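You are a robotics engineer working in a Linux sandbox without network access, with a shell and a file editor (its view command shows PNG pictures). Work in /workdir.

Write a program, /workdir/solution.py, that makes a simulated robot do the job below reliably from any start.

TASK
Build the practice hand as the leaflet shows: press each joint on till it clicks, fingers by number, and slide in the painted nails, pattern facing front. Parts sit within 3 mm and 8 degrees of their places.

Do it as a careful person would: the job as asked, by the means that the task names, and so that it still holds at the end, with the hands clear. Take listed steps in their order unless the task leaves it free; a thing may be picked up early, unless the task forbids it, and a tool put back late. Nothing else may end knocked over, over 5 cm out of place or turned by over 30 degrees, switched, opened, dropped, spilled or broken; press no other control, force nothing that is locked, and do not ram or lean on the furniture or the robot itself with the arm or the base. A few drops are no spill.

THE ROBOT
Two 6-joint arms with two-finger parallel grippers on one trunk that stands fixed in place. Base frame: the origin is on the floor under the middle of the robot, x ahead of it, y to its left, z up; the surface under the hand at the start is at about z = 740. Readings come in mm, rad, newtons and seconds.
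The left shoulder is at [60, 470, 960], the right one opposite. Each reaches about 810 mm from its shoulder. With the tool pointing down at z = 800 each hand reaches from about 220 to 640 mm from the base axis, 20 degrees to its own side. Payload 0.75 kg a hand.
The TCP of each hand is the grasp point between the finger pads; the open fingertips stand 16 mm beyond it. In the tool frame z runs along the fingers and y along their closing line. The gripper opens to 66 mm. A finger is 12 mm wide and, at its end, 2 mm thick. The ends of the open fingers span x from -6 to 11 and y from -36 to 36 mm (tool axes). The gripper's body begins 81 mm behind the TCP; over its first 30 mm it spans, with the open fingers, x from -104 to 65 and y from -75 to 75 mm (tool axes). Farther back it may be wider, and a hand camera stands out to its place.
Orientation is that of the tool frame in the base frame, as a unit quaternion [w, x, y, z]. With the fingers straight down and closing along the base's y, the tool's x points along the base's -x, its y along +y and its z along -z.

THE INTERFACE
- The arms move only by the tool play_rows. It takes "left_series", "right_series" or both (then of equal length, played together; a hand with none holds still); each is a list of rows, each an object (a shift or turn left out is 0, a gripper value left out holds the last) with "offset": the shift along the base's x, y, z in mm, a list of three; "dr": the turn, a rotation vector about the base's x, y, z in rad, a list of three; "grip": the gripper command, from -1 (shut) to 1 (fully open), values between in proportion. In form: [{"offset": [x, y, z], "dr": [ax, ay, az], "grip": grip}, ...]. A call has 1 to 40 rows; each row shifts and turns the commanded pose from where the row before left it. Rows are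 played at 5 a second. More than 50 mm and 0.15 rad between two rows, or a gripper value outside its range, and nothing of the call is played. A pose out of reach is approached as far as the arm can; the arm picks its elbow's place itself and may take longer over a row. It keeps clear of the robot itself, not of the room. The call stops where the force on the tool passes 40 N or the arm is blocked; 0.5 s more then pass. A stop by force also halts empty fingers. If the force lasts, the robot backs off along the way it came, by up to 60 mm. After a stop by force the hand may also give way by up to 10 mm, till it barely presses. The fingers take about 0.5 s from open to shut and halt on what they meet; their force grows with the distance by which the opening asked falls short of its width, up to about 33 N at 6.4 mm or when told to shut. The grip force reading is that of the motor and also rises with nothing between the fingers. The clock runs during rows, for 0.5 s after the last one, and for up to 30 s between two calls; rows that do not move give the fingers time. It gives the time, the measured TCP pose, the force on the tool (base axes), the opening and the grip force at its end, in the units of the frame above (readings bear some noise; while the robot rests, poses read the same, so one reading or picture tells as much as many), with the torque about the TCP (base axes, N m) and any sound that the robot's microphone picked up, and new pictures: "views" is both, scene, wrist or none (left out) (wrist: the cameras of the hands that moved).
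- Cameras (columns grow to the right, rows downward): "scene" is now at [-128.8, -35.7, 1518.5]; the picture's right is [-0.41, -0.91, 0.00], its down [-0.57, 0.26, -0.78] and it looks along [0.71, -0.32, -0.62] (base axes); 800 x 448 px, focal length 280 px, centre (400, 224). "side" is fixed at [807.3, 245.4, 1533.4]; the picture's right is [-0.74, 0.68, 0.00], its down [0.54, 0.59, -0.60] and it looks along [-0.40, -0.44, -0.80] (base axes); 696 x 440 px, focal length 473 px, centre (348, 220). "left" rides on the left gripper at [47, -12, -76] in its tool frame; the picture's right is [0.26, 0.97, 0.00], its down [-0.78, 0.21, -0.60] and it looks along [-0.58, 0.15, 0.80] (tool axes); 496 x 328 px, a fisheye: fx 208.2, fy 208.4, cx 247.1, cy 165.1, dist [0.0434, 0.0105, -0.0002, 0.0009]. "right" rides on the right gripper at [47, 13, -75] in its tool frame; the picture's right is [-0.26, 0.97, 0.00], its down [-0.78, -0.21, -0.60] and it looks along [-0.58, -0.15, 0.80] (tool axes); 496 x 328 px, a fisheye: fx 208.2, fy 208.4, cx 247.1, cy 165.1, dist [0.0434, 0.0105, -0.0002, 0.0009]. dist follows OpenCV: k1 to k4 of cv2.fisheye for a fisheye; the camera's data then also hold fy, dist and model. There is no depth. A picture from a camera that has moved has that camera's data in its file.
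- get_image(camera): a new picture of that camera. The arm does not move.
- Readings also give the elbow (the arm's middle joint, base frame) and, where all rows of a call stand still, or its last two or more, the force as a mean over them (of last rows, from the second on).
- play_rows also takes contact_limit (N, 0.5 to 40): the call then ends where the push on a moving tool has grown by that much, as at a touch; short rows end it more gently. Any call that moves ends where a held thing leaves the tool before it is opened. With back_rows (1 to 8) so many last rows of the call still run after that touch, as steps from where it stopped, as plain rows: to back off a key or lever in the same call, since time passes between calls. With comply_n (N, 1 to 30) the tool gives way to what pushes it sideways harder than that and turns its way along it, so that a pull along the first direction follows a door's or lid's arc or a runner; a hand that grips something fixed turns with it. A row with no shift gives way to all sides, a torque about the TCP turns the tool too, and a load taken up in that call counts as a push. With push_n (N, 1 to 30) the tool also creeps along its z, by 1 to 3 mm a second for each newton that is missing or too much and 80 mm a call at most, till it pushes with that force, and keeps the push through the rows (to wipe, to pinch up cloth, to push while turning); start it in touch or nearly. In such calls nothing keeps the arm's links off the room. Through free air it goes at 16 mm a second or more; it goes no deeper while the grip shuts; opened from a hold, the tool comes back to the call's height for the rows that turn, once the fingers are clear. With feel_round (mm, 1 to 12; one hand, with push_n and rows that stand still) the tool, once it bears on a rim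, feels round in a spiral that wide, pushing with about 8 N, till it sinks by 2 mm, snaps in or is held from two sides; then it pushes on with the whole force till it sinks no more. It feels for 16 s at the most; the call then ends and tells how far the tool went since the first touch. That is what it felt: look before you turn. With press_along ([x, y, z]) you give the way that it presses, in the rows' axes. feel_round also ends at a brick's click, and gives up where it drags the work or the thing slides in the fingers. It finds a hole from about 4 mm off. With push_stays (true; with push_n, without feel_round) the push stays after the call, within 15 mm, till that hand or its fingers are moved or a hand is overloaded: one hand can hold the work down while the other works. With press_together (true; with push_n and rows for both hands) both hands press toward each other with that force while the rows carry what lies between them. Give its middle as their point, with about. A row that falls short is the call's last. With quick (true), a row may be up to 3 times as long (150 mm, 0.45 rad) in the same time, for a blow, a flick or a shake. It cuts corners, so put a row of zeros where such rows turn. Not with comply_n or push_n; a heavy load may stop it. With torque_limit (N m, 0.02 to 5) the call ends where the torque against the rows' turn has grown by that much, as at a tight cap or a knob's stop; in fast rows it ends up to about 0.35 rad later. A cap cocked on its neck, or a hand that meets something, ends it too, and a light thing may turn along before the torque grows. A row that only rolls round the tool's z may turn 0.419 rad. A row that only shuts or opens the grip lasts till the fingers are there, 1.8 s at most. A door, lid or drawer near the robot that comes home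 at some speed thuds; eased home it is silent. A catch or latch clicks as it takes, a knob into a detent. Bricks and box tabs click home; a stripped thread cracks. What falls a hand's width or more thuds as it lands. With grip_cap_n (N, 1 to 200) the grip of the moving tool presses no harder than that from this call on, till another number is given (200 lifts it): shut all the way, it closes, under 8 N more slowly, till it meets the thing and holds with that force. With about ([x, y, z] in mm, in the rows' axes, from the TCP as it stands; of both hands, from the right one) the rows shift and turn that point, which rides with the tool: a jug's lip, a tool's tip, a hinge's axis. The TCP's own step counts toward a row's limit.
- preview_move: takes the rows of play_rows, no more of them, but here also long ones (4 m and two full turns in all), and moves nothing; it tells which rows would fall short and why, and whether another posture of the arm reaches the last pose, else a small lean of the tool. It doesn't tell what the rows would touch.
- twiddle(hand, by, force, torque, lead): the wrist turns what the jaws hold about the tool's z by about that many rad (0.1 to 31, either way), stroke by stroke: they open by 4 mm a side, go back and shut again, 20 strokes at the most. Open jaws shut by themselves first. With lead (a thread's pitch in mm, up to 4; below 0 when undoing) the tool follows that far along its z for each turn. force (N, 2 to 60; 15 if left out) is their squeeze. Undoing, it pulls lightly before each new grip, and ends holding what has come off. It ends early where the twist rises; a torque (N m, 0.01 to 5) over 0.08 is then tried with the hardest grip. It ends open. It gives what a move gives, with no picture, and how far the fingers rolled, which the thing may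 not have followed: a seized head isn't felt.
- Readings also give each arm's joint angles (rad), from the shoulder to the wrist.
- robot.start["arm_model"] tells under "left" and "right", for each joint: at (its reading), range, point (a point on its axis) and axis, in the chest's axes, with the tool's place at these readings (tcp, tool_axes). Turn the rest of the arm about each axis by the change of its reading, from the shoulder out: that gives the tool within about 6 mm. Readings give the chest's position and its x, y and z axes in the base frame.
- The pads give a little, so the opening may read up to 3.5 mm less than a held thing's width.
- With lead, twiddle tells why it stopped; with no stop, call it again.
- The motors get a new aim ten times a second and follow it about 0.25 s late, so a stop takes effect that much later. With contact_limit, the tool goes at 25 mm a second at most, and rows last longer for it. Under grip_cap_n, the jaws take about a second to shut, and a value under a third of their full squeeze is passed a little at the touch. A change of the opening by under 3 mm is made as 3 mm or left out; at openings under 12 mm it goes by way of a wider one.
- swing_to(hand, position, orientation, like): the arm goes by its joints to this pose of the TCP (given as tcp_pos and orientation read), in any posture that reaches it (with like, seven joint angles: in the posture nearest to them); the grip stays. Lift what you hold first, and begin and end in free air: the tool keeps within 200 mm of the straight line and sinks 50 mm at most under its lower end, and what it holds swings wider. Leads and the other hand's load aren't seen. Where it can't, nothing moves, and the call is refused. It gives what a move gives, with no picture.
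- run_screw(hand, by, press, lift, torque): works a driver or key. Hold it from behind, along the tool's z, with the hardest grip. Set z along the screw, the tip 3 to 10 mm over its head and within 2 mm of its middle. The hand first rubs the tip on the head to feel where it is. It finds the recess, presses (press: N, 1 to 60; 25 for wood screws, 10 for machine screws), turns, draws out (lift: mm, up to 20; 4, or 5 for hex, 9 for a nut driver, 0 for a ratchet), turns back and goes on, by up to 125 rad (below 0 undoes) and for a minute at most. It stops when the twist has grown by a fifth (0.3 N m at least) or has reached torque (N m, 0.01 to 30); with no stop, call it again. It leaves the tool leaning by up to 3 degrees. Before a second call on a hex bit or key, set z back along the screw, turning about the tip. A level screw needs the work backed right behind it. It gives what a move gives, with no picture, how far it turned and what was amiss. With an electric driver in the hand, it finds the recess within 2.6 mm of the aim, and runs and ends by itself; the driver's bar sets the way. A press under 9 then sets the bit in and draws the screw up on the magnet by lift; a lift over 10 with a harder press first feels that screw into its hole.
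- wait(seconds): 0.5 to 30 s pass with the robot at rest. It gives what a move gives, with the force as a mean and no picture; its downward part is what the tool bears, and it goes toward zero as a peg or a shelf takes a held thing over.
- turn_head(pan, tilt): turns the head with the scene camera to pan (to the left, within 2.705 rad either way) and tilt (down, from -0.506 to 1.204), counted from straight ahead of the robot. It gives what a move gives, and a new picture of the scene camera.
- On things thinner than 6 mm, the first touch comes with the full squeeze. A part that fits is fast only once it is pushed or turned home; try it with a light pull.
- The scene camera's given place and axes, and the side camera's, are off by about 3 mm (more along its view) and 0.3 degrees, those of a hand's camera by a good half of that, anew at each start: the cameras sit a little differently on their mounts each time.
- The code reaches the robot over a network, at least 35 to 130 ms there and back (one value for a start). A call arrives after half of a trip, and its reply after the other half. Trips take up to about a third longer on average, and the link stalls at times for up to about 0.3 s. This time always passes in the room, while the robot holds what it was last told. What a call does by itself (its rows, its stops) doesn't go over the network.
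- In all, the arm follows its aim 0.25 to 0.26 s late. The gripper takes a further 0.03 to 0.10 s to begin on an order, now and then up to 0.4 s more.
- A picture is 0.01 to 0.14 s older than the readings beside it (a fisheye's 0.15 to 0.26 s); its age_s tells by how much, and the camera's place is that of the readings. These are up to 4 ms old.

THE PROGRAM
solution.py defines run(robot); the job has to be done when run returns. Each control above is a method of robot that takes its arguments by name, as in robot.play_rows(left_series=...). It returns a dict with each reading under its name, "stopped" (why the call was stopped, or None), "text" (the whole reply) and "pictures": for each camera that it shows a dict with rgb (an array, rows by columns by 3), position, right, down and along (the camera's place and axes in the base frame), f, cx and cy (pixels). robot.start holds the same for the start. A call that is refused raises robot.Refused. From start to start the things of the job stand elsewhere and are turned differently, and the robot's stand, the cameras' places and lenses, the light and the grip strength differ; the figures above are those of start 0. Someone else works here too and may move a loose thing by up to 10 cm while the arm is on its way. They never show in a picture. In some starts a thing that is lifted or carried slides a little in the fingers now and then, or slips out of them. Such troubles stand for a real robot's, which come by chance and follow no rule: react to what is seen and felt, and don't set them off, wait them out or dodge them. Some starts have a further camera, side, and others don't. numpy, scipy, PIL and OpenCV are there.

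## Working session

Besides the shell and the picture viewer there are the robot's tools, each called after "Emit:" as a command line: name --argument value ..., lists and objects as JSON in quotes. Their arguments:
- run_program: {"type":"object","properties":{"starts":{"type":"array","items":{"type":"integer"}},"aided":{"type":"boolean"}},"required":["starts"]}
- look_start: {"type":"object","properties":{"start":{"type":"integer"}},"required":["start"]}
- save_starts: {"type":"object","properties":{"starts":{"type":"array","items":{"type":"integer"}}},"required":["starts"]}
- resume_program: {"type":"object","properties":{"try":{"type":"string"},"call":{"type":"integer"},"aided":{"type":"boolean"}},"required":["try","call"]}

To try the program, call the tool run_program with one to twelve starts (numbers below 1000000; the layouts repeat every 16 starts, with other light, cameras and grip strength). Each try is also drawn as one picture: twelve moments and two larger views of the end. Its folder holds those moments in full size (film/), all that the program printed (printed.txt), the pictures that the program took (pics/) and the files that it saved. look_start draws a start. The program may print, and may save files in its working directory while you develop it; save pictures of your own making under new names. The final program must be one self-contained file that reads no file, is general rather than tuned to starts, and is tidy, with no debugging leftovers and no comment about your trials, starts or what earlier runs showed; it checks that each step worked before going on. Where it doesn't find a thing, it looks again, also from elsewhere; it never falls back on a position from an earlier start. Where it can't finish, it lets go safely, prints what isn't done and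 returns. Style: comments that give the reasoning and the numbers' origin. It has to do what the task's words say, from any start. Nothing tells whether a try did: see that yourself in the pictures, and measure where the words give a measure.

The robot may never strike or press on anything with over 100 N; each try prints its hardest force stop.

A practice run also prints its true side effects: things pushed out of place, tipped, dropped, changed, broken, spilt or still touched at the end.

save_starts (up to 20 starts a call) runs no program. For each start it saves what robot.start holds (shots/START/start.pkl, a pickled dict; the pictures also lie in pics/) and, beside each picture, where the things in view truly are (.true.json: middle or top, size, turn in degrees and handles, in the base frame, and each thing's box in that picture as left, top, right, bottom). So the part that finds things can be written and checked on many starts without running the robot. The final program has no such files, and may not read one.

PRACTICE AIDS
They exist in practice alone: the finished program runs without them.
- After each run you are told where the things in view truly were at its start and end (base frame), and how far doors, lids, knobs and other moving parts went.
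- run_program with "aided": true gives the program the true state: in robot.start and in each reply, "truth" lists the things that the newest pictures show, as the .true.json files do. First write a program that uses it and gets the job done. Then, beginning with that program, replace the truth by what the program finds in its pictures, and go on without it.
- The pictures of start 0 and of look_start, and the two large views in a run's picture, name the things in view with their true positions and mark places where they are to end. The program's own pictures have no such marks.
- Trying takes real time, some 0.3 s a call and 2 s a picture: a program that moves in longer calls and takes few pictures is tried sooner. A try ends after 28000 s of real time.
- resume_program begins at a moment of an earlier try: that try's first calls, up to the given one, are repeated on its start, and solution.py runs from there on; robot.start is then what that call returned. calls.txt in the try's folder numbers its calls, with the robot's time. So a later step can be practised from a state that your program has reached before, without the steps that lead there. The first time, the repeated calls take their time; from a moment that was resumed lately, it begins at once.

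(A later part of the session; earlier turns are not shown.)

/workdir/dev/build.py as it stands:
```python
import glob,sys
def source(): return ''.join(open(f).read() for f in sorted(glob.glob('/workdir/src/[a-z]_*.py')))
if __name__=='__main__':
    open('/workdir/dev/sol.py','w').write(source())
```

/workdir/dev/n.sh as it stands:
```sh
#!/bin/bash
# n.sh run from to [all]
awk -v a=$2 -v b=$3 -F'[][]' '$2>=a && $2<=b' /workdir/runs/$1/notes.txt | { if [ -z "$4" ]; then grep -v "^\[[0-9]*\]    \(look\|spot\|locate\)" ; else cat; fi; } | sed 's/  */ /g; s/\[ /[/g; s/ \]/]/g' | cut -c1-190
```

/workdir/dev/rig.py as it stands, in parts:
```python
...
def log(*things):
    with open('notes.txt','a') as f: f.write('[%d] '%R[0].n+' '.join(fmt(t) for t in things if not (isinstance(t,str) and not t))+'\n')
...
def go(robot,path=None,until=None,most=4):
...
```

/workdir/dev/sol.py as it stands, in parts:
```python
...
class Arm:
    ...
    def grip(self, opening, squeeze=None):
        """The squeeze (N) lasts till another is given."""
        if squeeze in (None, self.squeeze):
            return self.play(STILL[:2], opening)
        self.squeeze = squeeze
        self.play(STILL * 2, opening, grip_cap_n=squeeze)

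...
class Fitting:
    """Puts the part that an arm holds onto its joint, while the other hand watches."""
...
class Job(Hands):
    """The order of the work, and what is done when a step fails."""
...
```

```bash
cd /workdir; cat src/j_hands.py
```

```text
# ---------------------------------------------------------------- taking and putting down

LOOKING_HEIGHT = 35.    # over a grasp: the jaws are still clear of the part, and the camera has it in view
# Places on the bare table between the robot and the board where a part may be put down, best first.
SPOTS = [(x, y) for y in (-60, 25, -145, 110, -230, 195, -315, 280) for x in (390, 335)]


class Joint:
    """A part's place in the hand: its seat on an earlier part, and how high over it it starts to slide on."""

    def __init__(self, kind, number, onto, seat, entry, final=True):
        self.kind, self.number, self.onto, self.seat, self.entry = kind, number, onto, seat, entry
        self.final = final    # rather than a place to stand a nail in meanwhile
        self.name = kind + (' %d' % number if number else '')
        self.snaps = kind not in ('cuff', 'nail')
        self.part = None    # once it is on
        self.misses = 0     # how often a part hasn't gone on though it looked in line

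    def base(self):
        return self.onto.part if isinstance(self.onto, Joint) else self.onto

    def world(self):
        return (self.base() or self.onto).world() @ self.seat

    def takes(self, part):
        return part.kind == self.kind and part.number in (0, self.number)


class Hands(Scout):
    """What the hands do with one part."""

    def holder(self, part):
        return next((arm for arm in self.arms if part.parent is arm.tool), None)

    def look_for(self, part, arm, earlier=()):
        """Makes sure that nothing near the hand has been moved; fits the part, if one is given, to the picture."""
        view, count = self.look(arm), len(self.parts)
        sight = self.sight(view, arm.tints)
        self.check_loose(sight)
        if part in self.loose() and not self.locate_resting(view, part, earlier):
            self.lose(part)
        if len(self.parts) < count:
            raise Trouble('the %s is not where it was' % self.missing[-1].name)
        return sight

    def reach_for(self, part, arm, grasp, relief, sights):
        """Brings the open jaws round a part, unless a close look shows that it lies otherwise than was planned for."""
        planned, opening = part.world() @ grasp['pose'][0], grasp['opening'][0]

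        def cost(tool):
            return holding_cost(arm, tool[None] @ inv(grasp['pose']), grasp, relief)[0, 0]

        def revised():
            before = part.world()
            sights.append(self.look_for(part, arm, sights))
            roll = untwist(inv(before) @ part.world())[5]
            if part.round and part.lying() and (abs(roll) < 0.45 or grasp['makeshift']):    # the jaws stay level
                grasp['pose'] = turn(Z, -roll) @ grasp['pose']
            tool = part.world() @ grasp['pose'][0]
            if cost(tool) < cost(planned) + 2.5 and norm(step_between(planned, tool)[3:]) < 0.5:
                return tool
            note('replan', cost(planned), cost(tool), step_between(planned, tool))    # DEV

        goal, off = planned, step_between(arm.tool.pose, shift(z=LOOKING_HEIGHT) @ planned)
        # If the part has just been seen from here, another look would only add noise.
        just_seen = sights and norm(off[:3]) < 25 and norm(off[3:]) < 0.3
        if not just_seen:
            self.travel(arm, planned, LOOKING_HEIGHT)
            if arm.at((0, 0, 0))[Z] > planned[Z, 3] + LOOKING_HEIGHT + 25:
                self.look_for(None, arm)
                arm.glide(shift(z=LOOKING_HEIGHT + 10) @ planned, opening=opening)
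            goal = revised()
        tight = goal is not None and cost(goal) >= 1    # then the jaws come down in small steps, after one more look
        if tight:
            arm.glide(shift(z=LOOKING_HEIGHT - 5) @ goal, opening=opening)
            goal = goal if just_seen else revised()
        if goal is None:
            return False
        pads = (PAD_MIDDLE, 0, 10)
        place = apply(goal, pads) + 3.5 * UP * grasp['pinch']    # under a fallen nail the ground is found by touch
        if tight:
            arm.lower(pads, place, 1.5)
        else:
            arm.glide(shift(z=14) @ goal, opening=opening)
            arm.lower(pads, place, 1.5, (0.45, 0.6, 1))
        note('reached', step_between(goal, arm.tool.pose), arm.force)    # DEV
        if arm.at(pads)[Z] > place[Z] + 5:
            raise Trouble('the jaws were held up over the %s' % part.name)
        return True

    def seize(self, part, plan):
        """Shuts the jaws on a part; their opening tells that it is held."""
        sights = []
        for _ in range(4):
            cost, arm, grasp = plan.first_grasp()
            if not np.isfinite(cost):
                self.doubt_clutter(part)
                raise Trouble('no grasp reaches the %s' % part.name)
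            note(part.name, part.middle(), arm.hand, cost, describe(part.world() @ grasp['pose'][0]), grasp['pose'][0][:3, 3], 'makeshift' * int(grasp['makeshift'][0] > 0))    # DEV
            part.shunned.append(grasp['pose'][0])    # should it fail, the next try is another
            if self.reach_for(part, arm, grasp, plan.relief, sights):
                break
            part.shunned.pop()
        else:
            raise Trouble('the %s looks different from every side' % part.name)
        if grasp['pinch']:
            arm.touch_down((PAD_MIDDLE, 0, 16))
        # Squeezed hard by its edges, a nail springs out; but jaws that drag on the ground may stall short of it.
        for squeeze in (5, 7, 9) if grasp['pinch'] else (FULL_SQUEEZE,):
            arm.grip(0, squeeze)
            if arm.width < grasp['width'][0]:
                break
        note('gripped', arm.width, arm.force)    # DEV
        if not grips(arm, grasp):
            arm.grip(grasp['opening'][0])
            self.lose(part)
            raise Trouble('the jaws missed the %s' % part.name)
        part.attach(arm.tool)
        part.grasp, part.troubles = grasp, 0
        # The jaws bring the part to their middle and set it square to their pads.
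        off = untwist(part.pose @ grasp['pose'][0]) * [1, 0, 1, 0, 1, 0]
        part.pose = part.home = twist(off) @ inv(grasp['pose'][0])
        return arm

    def pick(self, part, plan):
        """Takes a part and lifts it; a picture tells how it lies in the jaws."""
        arm = self.seize(part, plan)
        arm.glide(shift(z=22) @ arm.tool.pose)
        self.locate_load([self.look(arm)], part, True)
        note('in hand', untwist(part.pose @ part.grasp['pose'][0]))    # DEV
        part.revise_grasp()

    def put_down(self, part, arm, place):
        """Sets a part down on the table, after a look at how it lies in the jaws by now."""
        self.travel(arm, place @ inv(part.pose), 20)
        self.locate_load([self.look(arm)], part)
        goal = place @ inv(part.pose)
        arm.glide(shift(z=12) @ goal)
        arm.lower((0, 0, 0), goal[:3, 3] - UP, 5, (0.6, 1))
        note('put', step_between(place, part.world()), arm.force, 'at', apply(place, (0, 0, part.trunk / 2)), describe(goal), 'lying' * int(abs(place[2, 2]) < .7))    # DEV
        self.release(part, arm, place)

    def let_go(self, part, arm):
        """Lays a part on the bare table as it comes, the jaws pointing down; it has to be found anew."""
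        tools = shift(*np.transpose(SPOTS), TABLE) @ leaning(0, 0)
        tools = tools[(self.relief([part]).gaps(tools, -UP[None], [50])[0] > 0) & (spare(arm.joints_for(tools)) > 0)]
        reach = max(16, apply(part.pose, part.cloud(4))[:, Z].max())    # the jaws end 16 mm beyond the TCP
        for tool in tools[:4]:
            with contextlib.suppress(NoWay):
                self.put_down(part, arm, shift(z=reach + 3) @ tool @ part.pose)
                return self.lose(part)
        raise Trouble('there is no place for the %s' % part.name)

    def release(self, part, arm, pose, onto=None):
        """The jaws open only as far as they have to, and leave straight up."""
        part.parent, part.pose, part.home, part.shunned = onto, pose, pose if onto else None, []
        arm.grip(arm.width + JAW_ROOM + 3)
        arm.glide(shift(z=25) @ arm.tool.pose)

    def confirm(self, joint, views):
        """Whether a part is still on its joint. A nail that has left it or ridden up has to be put in anew."""
        part = joint.part
        if part.kind != 'nail':    # its click was heard, and its neighbours hide much of it
            fit = fit_guess(views, part, part.pose, PLAY)
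            return fit.hits.sum() > 0.35 * fit.tried.sum() - 10
        fit = fit_guess(views, part, part.pose, spread((0.7, 0.7, 4), (3, 3, 2)))
        seen = sum(fit.matched) > FOUND * len(fit.matched) - 2    # most of the grey nail's edges are faint
        off = untwist(inv(joint.seat) @ part.pose)
        note('confirm', part.name, seen, off, '%d/%d' % (sum(fit.matched), len(fit.matched)))    # DEV
        if not seen or norm(off[:3]) > 2.6 or norm(off[3:]) > rad(7):    # a little within the task's 3 mm and 8 degrees
            joint.part = part.home = None
            part.attach(None) if seen else self.lose(part)
        return joint.part is not None


# ---------------------------------------------------------------- fitting a part

# Push fits take 5 to 45 N, so the push grows in steps; the robot itself stops where its reading passes 40 N.
PUSHES = (6, 12, 18, 24, 29, 33, 37, 41, 48)
# The tips look alike, but each has its catch at the height of its own finger: a shorter finger holds
# it up early, and on a longer one it never clicks. On its own, a push of 4 N stops it this high over its seat.
TIP_CATCH = 6.
# 24 N bring a part at least so far down its peg if it is in line; more would cock one that is not.
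IN_LINE = {'finger': 3., 'tip': 5.3}
PLAY = spread(0.3, (1, 1, 3.5))    # of a part on its peg
# What is tried after each miss, by the x, y (mm) and turn (degrees) that are hardest to see. A peg
# draws a part in from 2 mm and 5 degrees off.
ROUND_TRIES = ((0, 0, 0), (0, 0, 0), (0, 0, 7), (0, 0, -7), (0, 0, 0), (0, 0, 14), (0, 0, -14))
FLAT_TRIES = ((0, 0, 0), (0, 0, 0), (1.3, 0, 0), (-1.3, 0, 0), (0, 1.2, 0), (0, -1.2, 0))


class Fitting:
    """Puts the part that an arm holds onto its joint, while the other hand watches."""

    def __init__(self, hands, part, arm, joint, engaged=False):
        self.hands, self.part, self.arm, self.joint = hands, part, arm, joint
        self.engaged = engaged    # the part already stands on its peg, and is held by its top
        # The height over the seat down to which nothing can touch.
        self.free = joint.entry
        if part.kind == 'tip':
            self.free = max(self.free, max(FINGER_LENGTH.values()) - FINGER_LENGTH[joint.number] + TIP_CATCH + 2)

    def clicked(self):
        return any(arm.clicked for arm in self.hands.arms)

    def foot(self):
        """The part's foot in the axes of the tool."""
        return self.part.pose[:3, 3]

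    def place(self):
        """The part's foot in the axes of its seat."""
        return apply(inv(self.joint.world()), self.arm.at(self.foot()))

    def over(self, height):
        """The part's pose so high over its seat; a nail keeps in front of its bed till it is past the tip's crown."""
        tries = ROUND_TRIES if self.part.round else FLAT_TRIES
        x, y, spin = tries[self.joint.misses % len(tries)]
        y -= 1.5 * (self.part.kind == 'nail' and height > self.joint.entry + 4)
        return self.joint.world() @ shift(x, y, height) @ turn(Z, rad(spin))

    def miss(self, height):
        return step_between(self.part.world(), self.over(height))

    def slid(self):
        """No part gets below its seat, so it has slid in the jaws; held by its top, it may do so by 3.5 mm more."""
        return self.joint.snaps and self.place()[Z] < -2.5 - 3.5 * self.engaged

    def pads(self):
        """The point of the part's axis that lies between the pads, in the axes of the tool."""
        return apply(self.part.pose, (0, 0, apply(inv(self.part.pose), (PAD_MIDDLE, 0, 8))[Z]))

    def look(self, doubt=False):
        """Fits the held part and all that is built to the pictures of both hands."""
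        hands, part, arm, watcher = self.hands, self.part, self.arm, self.hands.other(self.arm)
        views = [hands.look(watcher, 2), hands.view(arm)]
        free = {arm.tool: spread(1, 0.3), watcher.tool: spread(0.7, 0.25), hands.stand: hands.stand_may_slide(0.5),
                **dict.fromkeys(hands.assembly()[1:], PLAY)}
        before = arm.tool.pose    # DEV
        Fit(views, hands.landmarks(), free, (6, 4, 3))
        if not hands.locate_load(views, part, doubt):
            raise Trouble('the %s is not in the jaws as it was' % part.name)
        Fit(views, hands.landmarks() + [part], {**free, part: part.in_jaws(part.pose)}, (3, 2))
        arm.believe()
        part.revise_grasp()
        hands.seen(arm, views, Fit(views, hands.landmarks() + [part], {}, (2,)), before)    # DEV

    def hover(self, doubt):
        """Holds the part upright and turned the right way, well clear of the joint."""
        height = self.free + 16
        for attempt in range(4):
            if attempt or not doubt:
                self.arm.glide(self.over(height) @ inv(self.part.pose))
            self.look(doubt and not attempt)
            miss = self.miss(height)
            note('miss', miss)    # DEV
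            if norm(miss[:2]) > 15 or norm(miss[3:]) > rad(25):
                raise Trouble('the %s lies askew in the jaws' % self.part.name)
            if norm(miss[:3]) < 6 and norm(miss[3:]) < rad(2 + attempt / 2):
                break

    def sink(self, height, step):
        """Lets the part down the joint's axis, mending its sideways miss; tells if it got so low.

        It gives up once the aim has gained 9 mm on the tool, which is a push of 4 to 5 N.
        """
        owed = 0
        while self.place()[Z] > height + 1 and owed < 9 and not self.clicked():
            was = self.place()[Z]
            if not owed and was > self.joint.entry:
                self.arm.brace()
            down = np.clip(was - height, 2, step)
            self.arm.nudge(self.over(was - down)[:3, 3] - self.arm.at(self.foot()), self.foot())
            owed = max(0, owed + down - (was - self.place()[Z]))
            note('to', was - down, self.place(), self.arm.force, 'owed', owed)    # DEV
        return owed < 9

    def engage(self):
        """Brings the part down till it begins to slide on; tells if it did, rather than being another finger's tip."""
        part, arm, entry = self.part, self.arm, self.joint.entry
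        self.hands.travel(arm, self.over(self.free + 16) @ inv(part.pose))
        self.hands.look(arm, 2)
        arm.glide(self.over(self.free + 16) @ inv(part.pose))
        self.hands.watch(arm, self.over(entry + 6)[:3, 3])
        for attempt in range(5):
            self.hover(not attempt)
            arm.lower(self.foot(), self.over(self.free + 5.5)[:3, 3], 1.2)
            arm.brace()
            if self.sink(entry + 5.5, 3):
                self.look()
                miss = self.miss(entry + 5.5)
                note('check', miss)    # DEV
                if norm(miss[:2]) > 3.5 or norm(miss[3:]) > rad(4.5):
                    continue
                # The chamfers draw it in from 2 mm off; the rest is mended on the way.
                if self.sink(entry + 1.5, 2) and self.sink(entry - 2.5, 2):
                    return True
            if self.clicked():
                return True
            self.look()
            aside, height = norm(self.place()[:2]), self.place()[Z]
            note('held up', self.place(), self.miss(height))    # DEV
            # A tip meets its catch soon after the peg's top; if it looks in line there, only a push can tell.
            if height < entry - (0.4 if part.kind == 'tip' and aside < 1 else 1.5):
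                return True
            arm.ease(self.pads())
            # A tip that is out of line gets a millimetre past the peg's top; one that stays higher is at its catch.
            if part.kind == 'tip' and (height > entry + 1.5 or attempt and height > entry - 0.3 and aside < 1.5):
                length = FINGER_LENGTH[self.joint.number] + height - TIP_CATCH
                part.made_for = min(FINGER_LENGTH, key=lambda n: abs(FINGER_LENGTH[n] - length))
                if part.made_for != self.joint.number:
                    break
            self.joint.misses += 1
        arm.glide(shift(z=15) @ arm.tool.pose)
        if part.kind != 'tip':
            raise Trouble('the %s does not line up' % part.name)
        return False

    def push(self, forces):
        """Pushes harder and harder till the part clicks or, if it has no catch, is down; then once more to seat it."""
        arm, snaps = self.arm, self.joint.snaps
        # The push has to point into the stand's foot, or the stand tips over its rim; 28 mm is half its radius.
        middle = self.hands.stand.world()[:3, 3]
        outward = (arm.at(self.pads()) - middle) * [1, 1, 0]
        way = unit(middle + outward * min(1, 28 / (norm(outward) + 1e-9)) - arm.at(self.pads())) if snaps else -UP
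        start = arm.at(self.foot())
        try:
            for force in forces:
                strayed = (arm.at(self.foot()) - start) * [1, 1, 0]
                jammed = force > 24 and self.place()[Z] > IN_LINE.get(self.part.kind, np.inf)
                if self.clicked() or jammed or self.slid() or not snaps and self.place()[Z] < 2 or norm(strayed) > 8:
                    break
                arm.bear(self.pads(), force * way - snaps * strayed)    # 1 N a mm against tipping and sliding
                note('bear', force, self.place(), arm.force, self.miss(0)[3:] * 57.3)    # DEV
            for _ in range(3):
                was = self.place()[Z]
                if was > 1 or not snaps:
                    arm.bear(self.pads(), (14 if snaps else 3) * way)
                    note('seat', self.place(), arm.force)    # DEV
                if was - self.place()[Z] < 1 or self.place()[Z] < -4:
                    break
            arm.ease(self.pads())
        except Stopped:
            pass    # at its force limit the robot backs off by itself

    def press(self):
        """Slides the part the rest of the way and presses it home; tells if it is on."""
        snaps, nail = self.joint.snaps, self.part.kind == 'nail'
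        for attempt in range(2 if snaps else 4):
            if attempt:    # once more, set straight
                self.look()
                note('again', self.miss(0))    # DEV
                self.arm.glide(self.over(max(self.place()[Z], 1) + 1) @ inv(self.part.pose))
                self.arm.brace()
            self.sink(0, 4 if nail else 7)
            # One swift push gets a little further before the robot stops it.
            self.push(((12, 24, 52) if attempt else PUSHES) if snaps else (3, 5, 7) if nail else (3, 6, 9))
            if self.place()[Z] < -4 and not snaps:
                raise Trouble('the %s has gone past its seat' % self.part.name)
            if self.clicked() if snaps else self.place()[Z] < 2.5:
                return True
            if self.slid():    # it is left standing on its peg, to be taken by its top
                self.hands.release(self.part, self.arm, self.joint.seat @ shift(z=2), self.joint.base())
                raise Trouble('the %s has slid through the jaws' % self.part.name)
        self.joint.misses += 1
        return False

    def carry_out(self):
        """Tells if the part is on, rather than being another finger's tip."""
        part, joint = self.part, self.joint
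        for arm in self.hands.arms:
            arm.clicked = False
        part.grasp['pressing'] += 2    # should this fail time and again, another grasp comes out cheaper
        if self.engaged:
            self.hands.watch(self.arm, self.over(joint.entry)[:3, 3])
            self.arm.brace()
        elif not self.engage():
            part.refused.append(joint.number)
            joint.misses = 0
            note('REFUSED', part.made_for)    # DEV
            return False
        if not self.press():
            raise Trouble('the %s did not go home' % part.name)
        note('on', joint.name, untwist(inv(joint.world()) @ part.world()), 'click' * self.clicked(), 'meanwhile' * (not joint.final))    # DEV
        if joint.final:
            joint.part = part
            self.hands.release(part, self.arm, joint.seat, joint.base())
        else:
            self.hands.release(part, self.arm, joint.world())
        view = self.hands.look(self.hands.other(self.arm), 3)
        if joint.final and part.kind == 'nail':    # it has no catch, and the jaws may have lifted it
            if not self.hands.confirm(joint, [view, self.hands.look(self.arm)]):
                raise Trouble('the %s has not stayed in' % part.name)
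        return True
```

```bash
cd /workdir; cat src/k_job.py
```

```text
# ---------------------------------------------------------------- the job

class Job(Hands):
    """The order of the work, and what is done when a step fails."""

    def __init__(self, robot):
        super().__init__(robot)
        # The leaflet's steps in their order. Seats and entries are measured on the parts.
        cuff = Joint('cuff', 0, self.stand, shift(z=18), 42)
        palm = Joint('palm', 0, self.stand, shift(z=40), 20)
        fingers = {n: Joint('finger', n, palm, shift(*PALM_SEAT[n]), PEG_HEIGHT) for n in COLOUR}
        # The tips go on from the lowest to the highest, so that none is in the jaws' way.
        rising = sorted(COLOUR, key=lambda n: PALM_SEAT[n][Z] + FINGER_LENGTH[n])
        tips = {n: Joint('tip', n, fingers[n], shift(z=FINGER_LENGTH[n]), PEG_HEIGHT) for n in rising}
        # Only the right hand reaches the rack, and the farther pockets are at the end of its reach.
        # So a nail may change hands in a nearer one, and the nearest is filled last.
        nails = [Joint('nail', n, tips[n], POCKET, 10) for n in (1, 2, 4, 3, 5)]
        self.joints = [cuff, palm, *fingers.values(), *tips.values(), *nails]
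        self.doubtful = []
        # Where a nail can stand meanwhile, and at what cost. A pocket's 4 degrees of play gain a hand 14 mm of reach.
        self.stations = {Joint('nail', n, tips[n], POCKET @ turn(Z, rad(askew)), 10, False): abs(askew) / 3
                         for n in COLOUR for askew in (0, -4, 4)}
        self.stations.update({Joint('nail', 0, self.board, shift(*slot) @ turn(Z, half), 10, False): 0
                              for slot in RACK_SLOTS for half in (0, np.pi)})

    def plan(self, part, joint, due=True):
        """A plan with all the free places where the part could be regrasped."""
        relief = self.relief([part])
        spots = shift(*np.transpose(SPOTS), TABLE)
        spots = spots[relief.gaps(spots, UP[None], [40])[0] > 0]
        within = [np.nonzero(norm(spots[:, :3, 3] - shoulder(arm.hand), axis=1) < 690)[0] for arm in self.arms]
        spots = spots[np.union1d(within[0][:4], within[1][:6])]    # a few in reach of each hand are enough
        # A nail can't stand on the table; cuff and palm are only laid down if they may have fallen over.
        ways = part.rests()[1:] if part.kind == 'nail' else part.rests()[:None if part.round or part.losses else 1]
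        rests = [spot @ turn(Z, yaw) @ way for spot in spots for yaw in rad(AROUND) for way in ways]
        rests = np.reshape(rests, (-1, 4, 4))
        rests = rests[relief.gaps(rests, part.cloud(8), [15])[0] > -2]
        choices = [(rest, 0) for rest in rests]
        if part.kind == 'nail':    # it is only laid down if it has been lying
            fallen = part.grasp['pinch'][0] if self.holder(part) else part.lying()
            others = [other.world() for other in self.parts if other.kind == 'nail' and other is not part]
            taken = [joint.world()] + others
            choices = choices * int(fallen) + [(station.world(), toll) for station, toll in self.stations.items() if (
                station.base() and all(norm((station.world() - pose)[:3, 3]) > 12 for pose in taken))]
        return Plan(self.arms, part, part.grasps, joint.world(), choices, relief, due)

    def joint_for(self, part):
        """Where a part belongs; for a tip that hasn't been felt yet, the last finger."""
        joints = [joint for joint in self.joints if joint.takes(part) and not joint.part]
        return next((joint for joint in joints if joint.number == part.made_for), joints[-1])

    def likeliest(self, joint):
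        """The loose part for a joint; the tips' holders are in the order of the fingers."""
        def doubts(part):
            off = norm((apply(self.board.pose, HOLDERS[5:]) - part.middle())[:, :2], axis=1)
            number = part.made_for or (off.argmin() + 1) * (off.min() < 4)
            return (part.refused.count(joint.number), number not in (0, joint.number), number != joint.number,
                    off[joint.number - 1])

        return min(filter(joint.takes, self.loose()), key=doubts, default=None)

    def carry(self, part, joint, due=True):
        """Takes a part to its joint, by way of the table if it needs another grasp; unless it is due, only so far."""
        for _ in range(5):
            plan = self.plan(part, joint, due)
            if not self.holder(part):
                self.pick(part, plan)
            arm = self.holder(part)
            place = plan.destination(arm, part.grasp)
            if place is None:
                self.let_go(part, arm)
                raise Trouble('the %s was in the jaws the wrong way' % part.name)
            if place is plan.seat:
                if Fitting(self, part, arm, joint).carry_out():
                    return
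                return self.carry(part, self.joint_for(part), False)
            if part.kind == 'nail' and place[Z, Z] > 0.7:
                station = min(self.stations, key=lambda station: norm(station.world() - place))
                Fitting(self, part, arm, station).carry_out()
            else:
                self.put_down(part, arm, place)
            if not due:
                return

    def free(self, part):
        """Moves aside the neighbour that keeps the jaws from a part, if there is one."""
        cost = tightness(self.arms, part, self.relief([part]))
        for other in sorted(self.loose(), key=lambda other: norm(other.middle() - part.middle())):
            if cost > 4 and other is not part and other.kind != 'nail' and norm(other.middle() - part.middle()) < 130:
                eased = tightness(self.arms, part, self.relief([part, other]))
                if eased + tightness(self.arms, other, self.relief([other])) < cost - 2:
                    note('blocker', other.name, cost, eased)    # DEV
                    return self.carry(other, self.joint_for(other), False)

    def fetch_early(self):
        """Puts in front the parts that the hand would have grown over by the time they are due."""
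        for part in self.loose():
            if part.round and norm((part.middle() - self.stand.world()[:3, 3])[:2]) < 170 and not part.fetched:
                earlier = self.joints[:self.joints.index(self.joint_for(part))]
                built = [apply(joint.world(), Part(joint.kind, joint.number).cloud(1.2)) for joint in earlier]
                gone = [other for other in self.loose() if any(joint.takes(other) for joint in earlier)]
                later = tightness(self.arms, part, self.relief([part] + gone, built))
                if later > 2.5 and tightness(self.arms, part, self.relief([part] + gone)) < later - 1:
                    note('early', part.name, later)    # DEV
                    self.free(part)
                    self.carry(part, self.joint_for(part), False)
                    part.fetched = True

    def left_on(self, joint):
        """A part that was left on a joint's peg without a click, or has gone missing and is seen to stand there."""
        there = [part for part in self.parts if part.parent is joint.base()]
        part = next(filter(joint.takes, there + self.missing), None) if joint.snaps else None
        if not part:
            return None
        sights, fits = self.face(), []
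        if part in there:
            self.lose(part)
        for sight in sights:
            sight.bodies = sight.fixtures + self.parts + [part]
        for height in (1.5, TIP_CATCH):
            fit = fit_guess(sights, part, joint.world() @ shift(z=height), spread((0.5, 0.5, 3), (2, 2, 4)))
            note('left on?', '%d/%d' % (fit.hits.sum(), fit.tried.sum()), untwist(inv(joint.world()) @ part.pose))    # DEV
            if fit.share() > FOUND:
                fits.append((fit.merit(), part.pose))
        if fits:
            part.parent = joint.base()
            part.pose = part.home = inv(part.parent.world()) @ max(fits, key=lambda pair: pair[0])[1]
            self.missing.remove(part)
            self.parts.append(part)
            return part

    def advance(self, joint):
        """One try at putting on the next part."""
        held = [part for part in self.parts if self.holder(part)]
        for part in held:
            due = joint.takes(part) and part.made_for in (0, joint.number)
            self.carry(part, joint if due else self.joint_for(part), due)
        if held:
            return
        part = self.left_on(joint)
        if part:
            plan = Plan(self.arms, part, top_grasps(part), part.world(), [], self.relief([part]))
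            Fitting(self, part, self.seize(part, plan), joint, engaged=True).carry_out()
            return
        untried = [part for part in self.loose() if joint.takes(part) and joint.number not in part.refused]
        if any(part.last_seen is not None or joint.takes(part) and not untried for part in self.missing):
            self.search()
        if joint.kind in ('cuff', 'finger'):
            self.fetch_early()
        part = self.likeliest(joint)
        if not part:
            raise Trouble('the %s was not found' % joint.name)
        self.free(part)
        self.carry(part, joint)

    def recover(self):
        """After trouble, whatever has left the jaws is missing; a grasp that keeps giving trouble is given up."""
        for arm in self.arms:
            part = self.held(arm)
            arm.grip(0) if part else arm.play(STILL)
            if part:
                part.troubles += 1
                if not grips(arm, part.grasp):
                    self.lose(part)
                elif part.troubles > 4:
                    self.let_go(part, arm)

    def attempt(self, step, *arguments, tries=1):
        """Tries a step up to so many times; tells if it went through. A ValueError is a fit without a solution."""
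        for _ in range(tries):
            try:
                step(*arguments)
                return True
            except (Trouble, self.robot.Refused, ValueError) as trouble:
                print('Trouble:', trouble)
                note('TROUBLE', str(trouble))    # DEV
        return False

    def build(self):
        """Puts on what isn't on yet. A nail that can't be put in doesn't hold up the others."""
        for joint in self.joints:
            for _ in range(12):
                if joint.part:
                    break
                self.checkpoint(joint)    # DEV
                if not self.attempt(self.advance, joint):
                    self.attempt(self.recover)
            if not joint.part and joint.kind != 'nail':
                raise Trouble('the %s could not be put on' % joint.name)

    def inspect(self):
        """Looks the hand over from the front with both cameras, for joints that aren't as they should be."""
        sights = self.face()
        for sight in sights:
            sight.bodies = sight.fixtures + self.parts
        self.doubtful = [joint for joint in self.joints if joint.part and not self.confirm(joint, sights)]

    def work(self):
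        """Builds the hand, and puts in anew any nail that the last look finds wanting."""
        if not self.attempt(self.survey, tries=3):
            return
        for _ in range(3):
            self.build()
            self.attempt(self.inspect, tries=3)
            if all(joint.part for joint in self.joints):
                break

    def finish(self):
        """Lets go of whatever is still held, and takes the hands out of the way."""
        for arm in self.arms:
            if self.held(arm):
                self.attempt(self.let_go, self.held(arm), arm)
        for arm in self.arms:
            self.attempt(self.park, arm, tries=3)
        undone = [joint.name for joint in self.joints if not joint.part or joint in self.doubtful]
        print('Not done: ' + ', '.join(undone) if undone else 'The hand is built.')


def run(robot):
    job = Job(robot)
    job.attempt(job.work)
    job.finish()
```

```bash
cd /workdir; ls runs | tail -12; ls runs/072_start107/*.pkl | tr '\n' ' '; dev/n.sh 072_start107 405 480 all | cut -c1-200; grep -n "def top_grasps" -A32 src/*.py
```

```text
069_start214
069_start215
069_start216
069_start217
070_start217
071_start106
071_start107
071_start108
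071_start109
071_start110
071_start111
072_start107
runs/072_start107/calls.pkl runs/072_start107/s0044.pkl runs/072_start107/s0090.pkl runs/072_start107/s0151.pkl runs/072_start107/s0237.pkl runs/072_start107/s0301.pkl runs/072_start107/s0342.pkl runs/072_start107/s0386.pkl runs/072_start107/s0426.pkl runs/072_start107/s0509.pkl runs/072_start107/trace.pkl [408] look l board 44/56 stand 13/13 palm 132/159 finger2 25/38 finger3 49/56 finger1 37/41 finger4 46/52 [0.3 0.2 -0.1 -0.1 -0.1 -0.1] stand [0.2 -2.4 -0.5]
[409] locate finger 5 77/89 [-0.2 0.1 -0.1 0.2 -0.1 0.3]
[409] look r board 91/105 stand 49/50 palm 185/219 finger2 24/38 finger3 49/57 finger1 37/41 finger4 52/61 finger5 78/90 [-0.1 0.3 0.1 0.1 0. 0.] stand [0.3 -2.1 -0.6]
[409] check [0.5 -0.9 -0.1 0.5 -0.3 -0.7]
[410] to 12.6 [-0.5 -1.2 11.8] [0.9 0.5 1.9] owed 0.0
[411] to 9.8 [-0.2 1.6 9.8] [-6.5 -4.6 0.4] owed 0.1
[412] to 7.8 [0.8 0.5 7.5] [8.3 4.2 -0.4] owed 0.0
[413] to 5.5 [-0.3 -0.4 6.3] [7.7 4.8 0.] owed 0.7
[414] to 0.0 [-1.2 0.3 1.5] [3.3 1.5 3.8] owed 1.5
[415] to -0.5 [-1.2 0.7 1.3] [4.2 4.2 6.3] owed 3.3
[416] to -0.7 [-1. 0.4 1.3] [5.5 3.5 6.] owed 5.3
[417] to -0.7 [-0.4 0. 1.5] [5.7 4.2 7.1] owed 7.5
[418] to -0.5 [-0.4 0. 1.4] [4.3 3.4 8.7] owed 9.4
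[419] bear 6.0 [0. -0.3 1.5] [-1.4 0.7 7.] [0.1 -0.1 -1.3]
[420] bear 12.0 [-0. -0.2 1.4] [-0.6 -0.2 12.8] [-0.3 -0.4 -1.2]
[421] bear 18.0 [-0.1 -0. 1.2] [4.5 2.6 20.8] [-0.3 -0.5 -1.4]
[422] TEXT ['heard: snap'] None
[422] bear 24.0 [-0.4 0.3 0.4] [4.7 1.8 27.6] [-0.2 -0.4 -0.9]
[423] on finger 5 [-0.1 -0.8 0.5 -0.4 -0.5 1.6] click
[426] look l board 44/61 stand 15/15 palm 123/148 finger2 25/38 finger3 48/56 finger1 41/42 finger4 46/52 finger5 31/36 [-0.1 0.5 0.1 -0. -0.1 0.1] stand [-0.1 -2. -0.5]
[426] ===== tip 1 t=858
[426] tip [564. -171.4 756.9] right 6.8 az101 t20H [4.2 10.9 14.5] makeshift
[429] look r board 223/234 stand 31/35 [1.5 0.1 0.2 0.1 0.4 0.1] stand [0.7 -1.7 -0.5]
[429] locate tip 45/45 [-0.1 0. -0.1 -0.2 -0.1 -3.5] [44, 16, -15, 2, -31, 10, 24, 43, 35, 34, 14, 2]
[433] reached [-0.9 -0.6 -1. 0. -0.2 -0.2] [4.3 1.8 -0.9]
[434] gripped 17.8 [-2.4 -1.1 0.2]
[436] look r board 108/121 stand 32/36 [0. 0. 0.2 -0.1 0.1 -0.1] stand [0.7 -1.4 -0.5]
[436] locate tip 19/42 FAILED [0.7 0.4 -1.8 -0.7 -6.1 -0.5] [-7, -70, -70, -55, -89, -50, -49, -19, -31, -28, -47, -90]
[436] locate tip 46/54 [10.9 1.1 1.5 -2.6 -30.1 8.9] [-10, -34, -23, -13, -18, -23, -35, -48, -46, -38, -14, 15, -10, -10]
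[436] in hand [0.3 -1.6 -2.5 -1.4 -1.5 31.4]
[438] look r board 11/11 stand 33/33 [0.2 0.3 0.6 -0. -0.3 0.] stand [0.7 -1.6 -0.5]
[438] locate tip 52/52 [-0. 0.1 -0.1 0.4 -0.3 -0.4]
[441] put [0.6 1.5 2.6 0.2 -0.4 -0.5] [-3.5 -6.9 2.1] at [335. -60. 748.8] az-94 t21Hs lying
[443] tip [335. -60. 748.8] right 3.5 az105 t53 [0. 9.4 26.7]
[445] look r board 25/27 stand 19/24 [-0. -0.3 -0.1 -0.3 -0.2 0.1] stand [0.7 -1.7 -0.5]
[445] locate tip 48/48 [-1.7 0. 0.6 -0.6 1.1 0.1] [47, -48, -60, -28, -50, -30, -24, 7, 19, 7, -47, -55]
[449] reached [-0.2 -0.7 0.3 0.7 -0.5 -0.1] [1.5 0.8 1.2]
[450] gripped 17.8 [1.9 -0.7 3.1]
[452] look r board 26/31 stand 19/20 [0.1 -0.1 0.1 0. -0. 0.] stand [0.7 -1.7 -0.5]
[452] locate tip 42/51 [-0.2 -0.4 -0.2 0.5 -1.4 -1.1] [33, 7, -73, -38, -33, -37, -38, -13, -13, -48, -28, -58]
[452] in hand [0.4 0.7 0.7 0.4 0.2 1.7]
[454] look r board 7/7 [-0.3 -0. -0.2 0. 0.1 -0.] stand [0.7 -1.7 -0.5]
[454] locate tip 51/52 [-0.1 -0.1 -0.2 -0. 0.2 0.2]
[457] put [0. 0.5 1.9 0.7 -0.4 -0.6] [-4.7 -6.2 4.4] at [335. 25. 757.6] az134 t37H
[459] tip [335. 25. 757.6] left 0.9 az-135 t52 [-1.8 0. 19.8]
[462] look l board 86/93 [0.2 -0.5 0.1 0. 0.3 0.] stand [0.7 -1.7 -0.5]
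[462] locate tip 79/82 [-1.2 -0.5 -0.2 0. 0.1 -1.2] [99, 0, -42, -48, -15, -7, -35, 97, 37, 37, 16, 10]
[466] reached [0.3 0.2 0.1 0. 0.1 -0.2] [-4.6 4.2 2.7]
[467] gripped 16.6 [-3.7 3.4 3.1]
[469] look l board 90/97 [0.2 -0.5 0.5 0. 0.2 0.] stand [0.7 -1.7 -0.5]
[469] locate tip 71/75 [-0.5 0.2 -0.1 0.3 -1.5 0.1] [65, -4, -36, -20, -52, -38, -46, -47, 48, 0, 10, 4]
[469] in hand [0.5 0.1 -0.5 -0.2 -1.5 0.1]
[471] look l board 126/131 stand 26/26 palm 22/23 finger2 19/27 finger1 28/28 [0.6 0.2 0.2 0.1 0.1 0.2] stand [-0.1 -1.9 -0.8]
[472] watch az14 t72 220.0
[474] look r board 40/57 stand 18/21 palm 129/149 finger2 34/49 finger3 41/48 finger1 36/42 finger4 35/39 finger5 38/42 [-0.2 0.5 -0.8 -0.2 -0.2 0.1] stand [0.4 -2.1 -0.5]
[475] locate tip 68/73 [1.7 0.2 -0.4 -0.4 1.9 0.6] [59, -14, -41, -25, -22, -10, -23, -27, 37, -11, 4, -8]
[475] look l board 158/183 stand 40/44 palm 138/162 finger2 51/75 finger3 45/51 finger1 63/69 finger4 34/39 finger5 38/43 tip 69/73 [-0.1 -0.3 0.1 -0.1 -0. 0.1] stand [0.3 -2. -0.5]
[475] miss [0.7 2.1 0.2 -1.4 -0.1 -0.4]
src/f_parts.py:70:def top_grasps(part):
src/f_parts.py-71-    """Grasps for pressing a part harder than the pads' friction can, which gives out from about 33 N on.
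src/f_parts.py-72-
src/f_parts.py-73-    The lower corner of the jaws wedges on the slope of a tip's crown, or rests on the shoulder beside a peg. The
src/f_parts.py-74-    usual grasps remain as a last resort.
src/f_parts.py-75-    """
src/f_parts.py-76-    height, y, thick, wide = (32.3, 1.5, 9.5, 15.5) if part.kind == 'tip' else (part.trunk + 4, 0, 6.4, 9)
src/f_parts.py-77-    grasps = np.concatenate([grasp_family(width, azimuths, TILTS[1:7], (height,), (15,), x)
src/f_parts.py-78-                             for x in ((PALM_SEAT[3][X], PALM_SEAT[4][X]) if part.kind == 'palm' else (0,))
src/f_parts.py-79-                             for width, azimuths in ((thick, (0, 180)), (wide, (90, 270)))])
src/f_parts.py-80-    grasps['pose'] = shift(y=y) @ grasps['pose'] @ shift(x=3.5 * np.sign(grasps['pose'][:, Z, X]))
src/f_parts.py-81-    usual = part.grasps.copy()
src/f_parts.py-82-    usual['pressing'] += 8
src/f_parts.py-83-    return np.r_[grasps, usual]
src/f_parts.py-84-
src/f_parts.py-85-
src/f_parts.py-86-def shapes_of(kind, number):
src/f_parts.py-87-    if kind in ('finger', 'nail'):
src/f_parts.py-88-        return {'finger': finger_shapes, 'nail': nail_shapes}[kind](number)
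src/f_parts.py-89-    return {'cuff': cuff_shapes, 'palm': palm_shapes, 'tip': tip_shapes}[kind]()
src/f_parts.py-90-
src/f_parts.py-91-
src/f_parts.py-92-@functools.lru_cache(None)
src/f_parts.py-93-def grasps_of(kind, length):
src/f_parts.py-94-    """All grasps of a kind of part; the widths are those of its shapes, and a nail is held by its free end."""
src/f_parts.py-95-    if kind == 'cuff':    # the last two are for one that has landed upside down
src/f_parts.py-96-        families = [grasp_family(width, azimuths, tilts, (height,), (8,), risk=risk)
src/f_parts.py-97-                    for tilts, height in ((TILTS, 13), (180 - np.array(TILTS[:7]), 8.7))
src/f_parts.py-98-                    for width, azimuths, risk in ((41.3, (0, 180), 0), (57.1, (90, 270), 0.4))]
src/f_parts.py-99-    elif kind == 'palm':
src/f_parts.py-100-        # Lying, it is too wide for the jaws but at its oval wrist and across two pegs; by these it can be stood up.
src/f_parts.py-101-        families = [grasp_family(34.5, (90, 270), TILTS[2:7], (93.5,), (11,), x, risk=1.5 + abs(x) / 20)
src/f_parts.py-102-                    for x in (-25.5, 0, 25.5)]
```

```bash
cd /workdir; cat src/d_arm.py
```

```text
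# ---------------------------------------------------------------- one arm

OPEN, FULL_SQUEEZE = 66., 200    # the jaws' widest opening, and the grip_cap_n that lifts the cap
# Dead band of each joint (rad): how far its aim has to turn back before it follows. These
# lie at the low end of the measured bands, since too much would overshoot. Joint 2 carries
# the arm, so its band is given for a reach of 500 mm and grows with the reach.
BAND = np.array([9, 21, 13, 3.5, 3, 10]) / 1000
# Stiffness of the joints (N mm a rad), from pressing on the table.
STIFFNESS = np.array([240, 240, 240, 150, 150, 150]) * 1000.
STILL = [np.zeros(6)] * 3    # after three such rows the arm is within 0.2 mm of its rest
# What the calibration may find: joint offsets, sag of joints 2, 3 and 5, the shoulder's shift and turn, and
# the camera's shift and turn on its mount. Together they allow the 2 to 6 degrees of the robot's description.
TOLERANCES = np.r_[0.03, 0.03, 0.03, 0.08, 0.04, 0.04, 0.015, 0.015, 0.015, 6, 6, 6, 0.008, 0.008, 0.002,
                   1.5, 1.5, 1.5, 0.004, 0.004, 0.004]


class Trouble(Exception):
    """A step that didn't work out; it may be tried anew."""


class Stopped(Trouble):
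    """The robot ended a move early."""


class Arm:
    """Moves an arm in true coordinates, which its camera teaches it."""

    def __init__(self, robot, hand):
        self.robot, self.hand = robot, hand
        self.slack = np.zeros(6)          # where each aim stands in its dead band, from -0.5 to 0.5
        self.aim = None                   # the joints' aims, while the tool bears on something
        self.anchor = None                # the tool's reading from before it did so
        self.bands = BAND.copy()
        self.errors = np.zeros(len(TOLERANCES))
        self.sightings = []
        self.correction = np.eye(4)       # what the last picture showed beyond the calibration
        self.tool = Frame(np.eye(4))
        self.camera = Frame(np.eye(4), self.tool)
        self.jaws = [Frame(np.eye(4), self.tool, jaw_shapes(side)) for side in (1, -1)]
        self.tints = []
        self.clicked = False
        self.squeeze = FULL_SQUEEZE
        self.take(robot.start)
        self.mount = inv(self.read) @ camera_pose(robot.start['pictures'][hand])
        self.camera.pose = self.mount

    def take(self, reply):
        """Takes over the readings of a reply."""
        w, x, y, z = reply[self.hand + '_orientation']
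        self.read = shift(*reply[self.hand + '_tcp_pos'])
        self.read[:3, :3] = Rotation.from_quat([x, y, z, w]).as_matrix()
        self.q = np.delete(reply[self.hand + '_joint angles'], 2)
        self.width = reply[self.hand + '_gripper_width']
        self.force = np.array(reply[self.hand + '_wrist_force'])
        self.reply = reply
        self.tool.pose = self.correction @ self.modelled(self.q, self.read, self.errors)
        for jaw, side in zip(self.jaws, (1, -1)):
            jaw.pose = shift(y=side * self.width / 2)

    # Calibration

    def joint_errors(self, q, errors):
        """True minus read joint angles; the sag follows each link's lever."""
        upper, lower = np.sin(q[..., 1] + ELBOW_KINK), np.sin(q[..., 1] + q[..., 2])
        wrist = np.sin(q[..., 1] + q[..., 2] + q[..., 4] * np.cos(q[..., 3]))
        none = 0 * upper
        return errors[:6] + np.stack([none, errors[6] * (upper + 0.6 * lower - 1.3), errors[7] * (lower - 0.9), none,
                                      errors[8] * (wrist - 0.5), none], -1)

    def base_error(self, errors):
        at = shift(*shoulder(self.hand))
        return at @ twist(errors[9:15]) @ inv(at)

    def modelled(self, q, read, errors):
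        """The true pose of the tool for a reading of it."""
        true = forward(self.hand, q + self.joint_errors(q, errors))
        return self.base_error(errors) @ true @ inv(forward(self.hand, q)) @ read

    def pose_at(self, q):
        """The true pose of the tool at these joint readings."""
        return self.base_error(self.errors) @ forward(self.hand, q + self.joint_errors(q, self.errors))

    def joints_for(self, pose, *longest):
        """The joint readings at which the tool truly has this pose."""
        true = inverse(self.hand, inv(self.base_error(self.errors)) @ pose, *longest)
        return true - self.joint_errors(true, self.errors)

    def learn(self, information):
        """Adds the pose in which a picture showed the camera to the calibration."""
        seen = self.camera.world()
        # The calibration leaves about 0.5 mm and 0.2 degrees, however sharp a picture is.
        floor = np.linalg.inv(spread(0.5, 0.2))
        weight = np.linalg.cholesky(np.linalg.inv(np.linalg.inv(information) + floor)).T
        # Only the newest picture of each posture is kept, so that no posture outweighs the others.
        self.sightings = [s for s in self.sightings if norm(s[0] - self.q) > 0.15][-60:]
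        self.sightings.append((self.q, self.read, inv(seen @ inv(self.camera.pose)), self.camera.pose, weight))
        q, read, back, mount, weights = map(np.array, zip(*self.sightings))

        def misses(errors):
            off = back @ self.modelled(q, read, errors) @ self.mount @ twist(errors[15:]) @ inv(mount)
            return np.einsum('nij,nj->ni', weights, untwist(off))

        for _ in range(3 if len(q) < 10 else 1):
            miss = misses(self.errors)
            slopes = np.stack([(misses(self.errors + 0.01 * e) - miss) / 0.01 for e in np.diag(TOLERANCES)], -1)
            trust = 1 / (1 + (miss ** 2).sum(1) / 30 * (len(q) > 4))    # a good picture's six squares add up to 6
            normal = np.einsum('nia,n,nib->ab', slopes, trust, slopes) + np.eye(len(TOLERANCES))
            pull = np.einsum('nia,n,ni->a', slopes, trust, miss) + self.errors / TOLERANCES
            self.errors = self.errors - TOLERANCES * np.linalg.solve(normal, pull)
        self.camera.pose = self.mount @ twist(self.errors[15:])
        self.tool.pose = seen @ inv(self.camera.pose)
        self.believe()

    def believe(self):
        """Keeps the tool's pose as pictures have just shown it for the moves near here."""
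        self.correction = self.tool.pose @ inv(self.modelled(self.q, self.read, self.errors))

    # Motion

    def at(self, point):
        return apply(self.tool.pose, point)

    def band(self, q):
        reach = norm((forward(self.hand, q)[:3, 3] - shoulder(self.hand))[:2])
        return self.bands * [1, reach / 500, 1, 1, 1, 1]

    def play(self, steps, opening=None, **options):
        """Plays rows of shift and turn, and listens for a click."""
        if self.aim is not None:
            self.aim = inverse(self.hand, functools.reduce(stepped, steps, forward(self.hand, self.aim)))
        rows = [{'offset': np.round(s[:3], 3).tolist(), 'dr': np.round(s[3:], 5).tolist()} for s in steps]
        if opening is not None:    # the jaws get 0.4 s before the arm moves
            rows = [{'grip': float(np.clip(2 * opening / OPEN - 1, -1, 1))}, {'offset': [0, 0, 0]}] + rows
        for first in range(0, len(rows), 40):
            reply = self.robot.play_rows(**{self.hand + '_series': rows[first:first + 40]}, **options)
            self.take(reply)
            self.clicked |= any(line.startswith('heard') and ('snap' in line or 'click' in line)
                                for line in reply['text'].split('\n'))
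            if reply['stopped'] or 'out of reach' in reply['text']:
                self.slack, self.aim = np.zeros(6), None
                raise Stopped('the %s hand was stopped: %s' % (self.hand, reply['stopped'] or 'out of reach'))

    def follow(self, path, pace=1., **options):
        """Goes along straight lines in joint space through the given joint angles.

        Wherever a joint turns back, its aim first crosses the dead band.
        """
        if not len(path):
            return
        aims, now, self.aim = [self.q + self.slack * self.band(self.q)], self.q, None
        for q in path:
            band = self.band(q)
            slack = np.clip(self.slack + 6 * (q - now) / band, -0.5, 0.5)
            aims += [aims[-1] + (slack - self.slack) * band + 0.02 * (q - now), q + slack * band]
            now, self.slack = q, slack
        fine = np.concatenate([np.linspace(a, b, 30)[:-1] for a, b in zip(aims, aims[1:])] + [aims[-1:]])
        poses = forward(self.hand, fine)
        # A row may be 50 mm and 0.15 rad long; the joints, too, are kept to small steps.
        cost = np.max([norm(np.diff(poses[:, :3, 3], axis=0), axis=1) / 44,
                       norm(untwist(poses[1:] @ inv(poses[:-1]))[:, 3:], axis=1) / 0.13,
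                       np.abs(np.diff(fine, axis=0)).max(1) / 0.16], 0) / pace
        run = np.r_[0, np.cumsum(cost + 1e-9)]
        # The first and last rows are half as long, to start and stop softly.
        count = int(run[-1]) + 2
        at = np.r_[0, (np.arange(count - 1) + 0.5) / (count - 1), 1] * run[-1]
        poses = forward(self.hand, np.stack([np.interp(at, run, column) for column in fine.T], 1))
        # The farther the arm reaches, the lower it hangs: 0.038 mm a mm, measured.
        poses[:, Z, 3] += 0.038 * norm((poses[:, :3, 3] - shoulder(self.hand))[:, :2], axis=1)
        if np.abs(now - self.q).max() > 0.4:
            self.correction = np.eye(4)    # it only holds near the posture of its picture
        self.play([step_between(a, b) for a, b in zip(poses, poses[1:])] + STILL, **options)

    def line_to(self, pose):
        """Joint angles along a straight line from the tool to a true pose."""
        step = step_between(self.tool.pose, pose)
        count = int(max(norm(step[:3]) / 15, norm(step[3:]) / 0.1)) + 1
        path = self.joints_for(np.array([stepped(self.tool.pose, step * k / count) for k in range(count + 1)]))
        return path[1:] - path[0] + self.q

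    def glide(self, pose, pace=0.4, **options):
        """A short, straight move at under half the pace."""
        self.follow(self.line_to(pose), pace, **options)

    def command_for(self, by, point):
        """The shift to ask for so that a point of the tool shifts by so much, and each joint's share of it.

        The aim isn't turned for this: turns come out some 5 mrad off, shifts don't.
        """
        slopes, band = jacobian(self.hand, self.q, point), self.band(self.q)
        joints_per_mm = np.linalg.inv(slopes)[:, :3]
        step = np.array(by, float)
        for _ in range(400):
            asked = joints_per_mm @ step
            lost = np.clip(asked, (-0.5 - self.slack) * band, (0.5 - self.slack) * band)
            miss = by - slopes[:3] @ (asked - lost)
            step += 0.3 * unit(miss) * max(0, norm(miss) - 0.45)    # less isn't worth turning a joint back for
        return step, asked - lost, lost / band

    def nudge(self, by, point=(0, 0, 0)):
        """Shifts a point of the tool, allowing for the joints' dead bands; returns what adapt learns from."""
        step, turned, taken_up = self.command_for(by, point)
        before, count = self.q, int(norm(step) / 6) + 1
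        self.slack = self.slack + taken_up
        self.play([np.r_[step / count, 0, 0, 0]] * count + STILL)
        return turned, self.q - before, taken_up

    def adapt(self, meant, turned, taken_up):
        """Learns from how far the three large joints turned in a nudge through free air."""
        way = np.sign(meant) * [1, 1, 1, 0, 0, 0]
        # One that hasn't stirred is still short of its band's end; one that turned back shows the band's width.
        stuck = (np.abs(turned) < 0.0005) & (np.abs(meant) > 0.0007)
        self.slack = self.slack - 0.15 * way * stuck
        wider = (0.4 * (meant - turned) * way + 0.12 * self.bands * np.abs(way) * stuck) * (np.abs(taken_up) > 0.8)
        self.bands = np.clip(self.bands + wider, 0.7 * BAND, 1.6 * BAND)

    def lower(self, point, place, within, shares=(0.3, 0.35, 0.45, 0.55, 1)):
        """Brings a point of the tool down to a true place, mending its sideways miss on the way, unless it is held up.

        Joint 2 has the widest dead band, and going down in steps never turns it back.
        """
        for attempt in range(2):
            if attempt:
                self.nudge(place - self.at(point) + 11 * UP, point)
            for share in shares:
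                miss = place - self.at(point)
                if share == 1 and miss[Z] > -0.5 and norm(miss[:2]) < within:
                    break
                down = min(share * miss[Z], -0.8)
                turns = self.nudge([miss[X], miss[Y], down], point)
                lag = (self.at(point) - place + miss)[Z] - down
                if lag > 4 and self.force[Z] > 6:    # more than the joints' friction accounts for
                    note('LAG', lag, self.force)    # DEV
                    return self.play([np.r_[lag * UP, 0, 0, 0]] + STILL)
                self.adapt(*turns)
            if norm((place - self.at(point))[:2]) < 1.5 * within:
                break

    def brace(self):
        """From here on the tool may be held up by something, so its aim is kept track of."""
        self.aim, self.anchor = self.q + self.slack * self.band(self.q), self.read

    def bear(self, point, force):
        """Presses a point of the tool with a force on what it touches.

        The joints are springs of about 2 mm a newton in all, so the aim lies far beyond the tool. Each
        gets the lag that its share of the force takes; a plain shift would press askew by 35 degrees.
        """
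        if self.aim is None:
            self.brace()
        slopes = jacobian(self.hand, self.q, point)
        self.slack = np.clip(600 * np.linalg.solve(slopes, np.r_[unit(force), 0, 0, 0]), -0.5, 0.5)
        # The tool stays where the work has pushed it, but not turned: a part is a hinge between the pads.
        rest = self.q + np.linalg.solve(slopes, np.r_[0, 0, 0, step_between(self.read, self.anchor)[3:]])
        aim = rest + self.slack * self.band(self.q) + force @ slopes[:3] / STIFFNESS
        poses = forward(self.hand, np.linspace(self.aim, aim, int(np.abs(aim - self.aim).max() / 0.012) + 2))
        self.play([step_between(a, b) for a, b in zip(poses, poses[1:])] + STILL)

    def ease(self, point):
        """Stops pressing."""
        self.bear(point, np.zeros(3))
        self.aim = None

    def touch_down(self, point):
        """Lowers a point of the tool till it lags 2 mm behind its aim, then lets it rest there with 1 N.

        So light a touch is lost in the friction of the force readings, but it shows in the pose.
        """
        self.brace()
        owed = 0
        for _ in range(12):
            was = self.at(point)[Z]
            self.nudge(-1.5 * UP, point)
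            owed = max(0, owed + 1.5 - (was - self.at(point)[Z]))
            if owed > 2:
                break
        self.bear(point, -UP)

    def grip(self, opening, squeeze=None):
        """The squeeze (N) lasts till another is given."""
        if squeeze in (None, self.squeeze):
            return self.play(STILL[:2], opening)
        self.squeeze = squeeze
        self.play(STILL * 2, opening, grip_cap_n=squeeze)

    def picture(self):
        """A picture at rest: the fisheye's are up to 0.26 s old, so the arm first stands still for a row."""
        self.play(STILL[:1], views='wrist')
        return self.reply['pictures'][self.hand]
```

```bash
cd /workdir; python dev/build.py; cat > solution.py <<'EOF'
import sys; sys.path.insert(0,'/workdir/dev')
from rig import *
def run(robot):
    weak={'finger 5':14,'tip 1':25}
    push=Fitting.push
    def push2(s,forces):
        if not s.engaged and s.joint.name in weak:
            s.arm.grip(0,weak.pop(s.joint.name));log('WEAKENED',s.arm.width)
        push(s,forces)
    Fitting.push=push2
    left_on=Job.left_on
    go(robot,'072_start107/s0386.pkl',until='tip 5',most=4)
EOF
```

```text
(no output)
```

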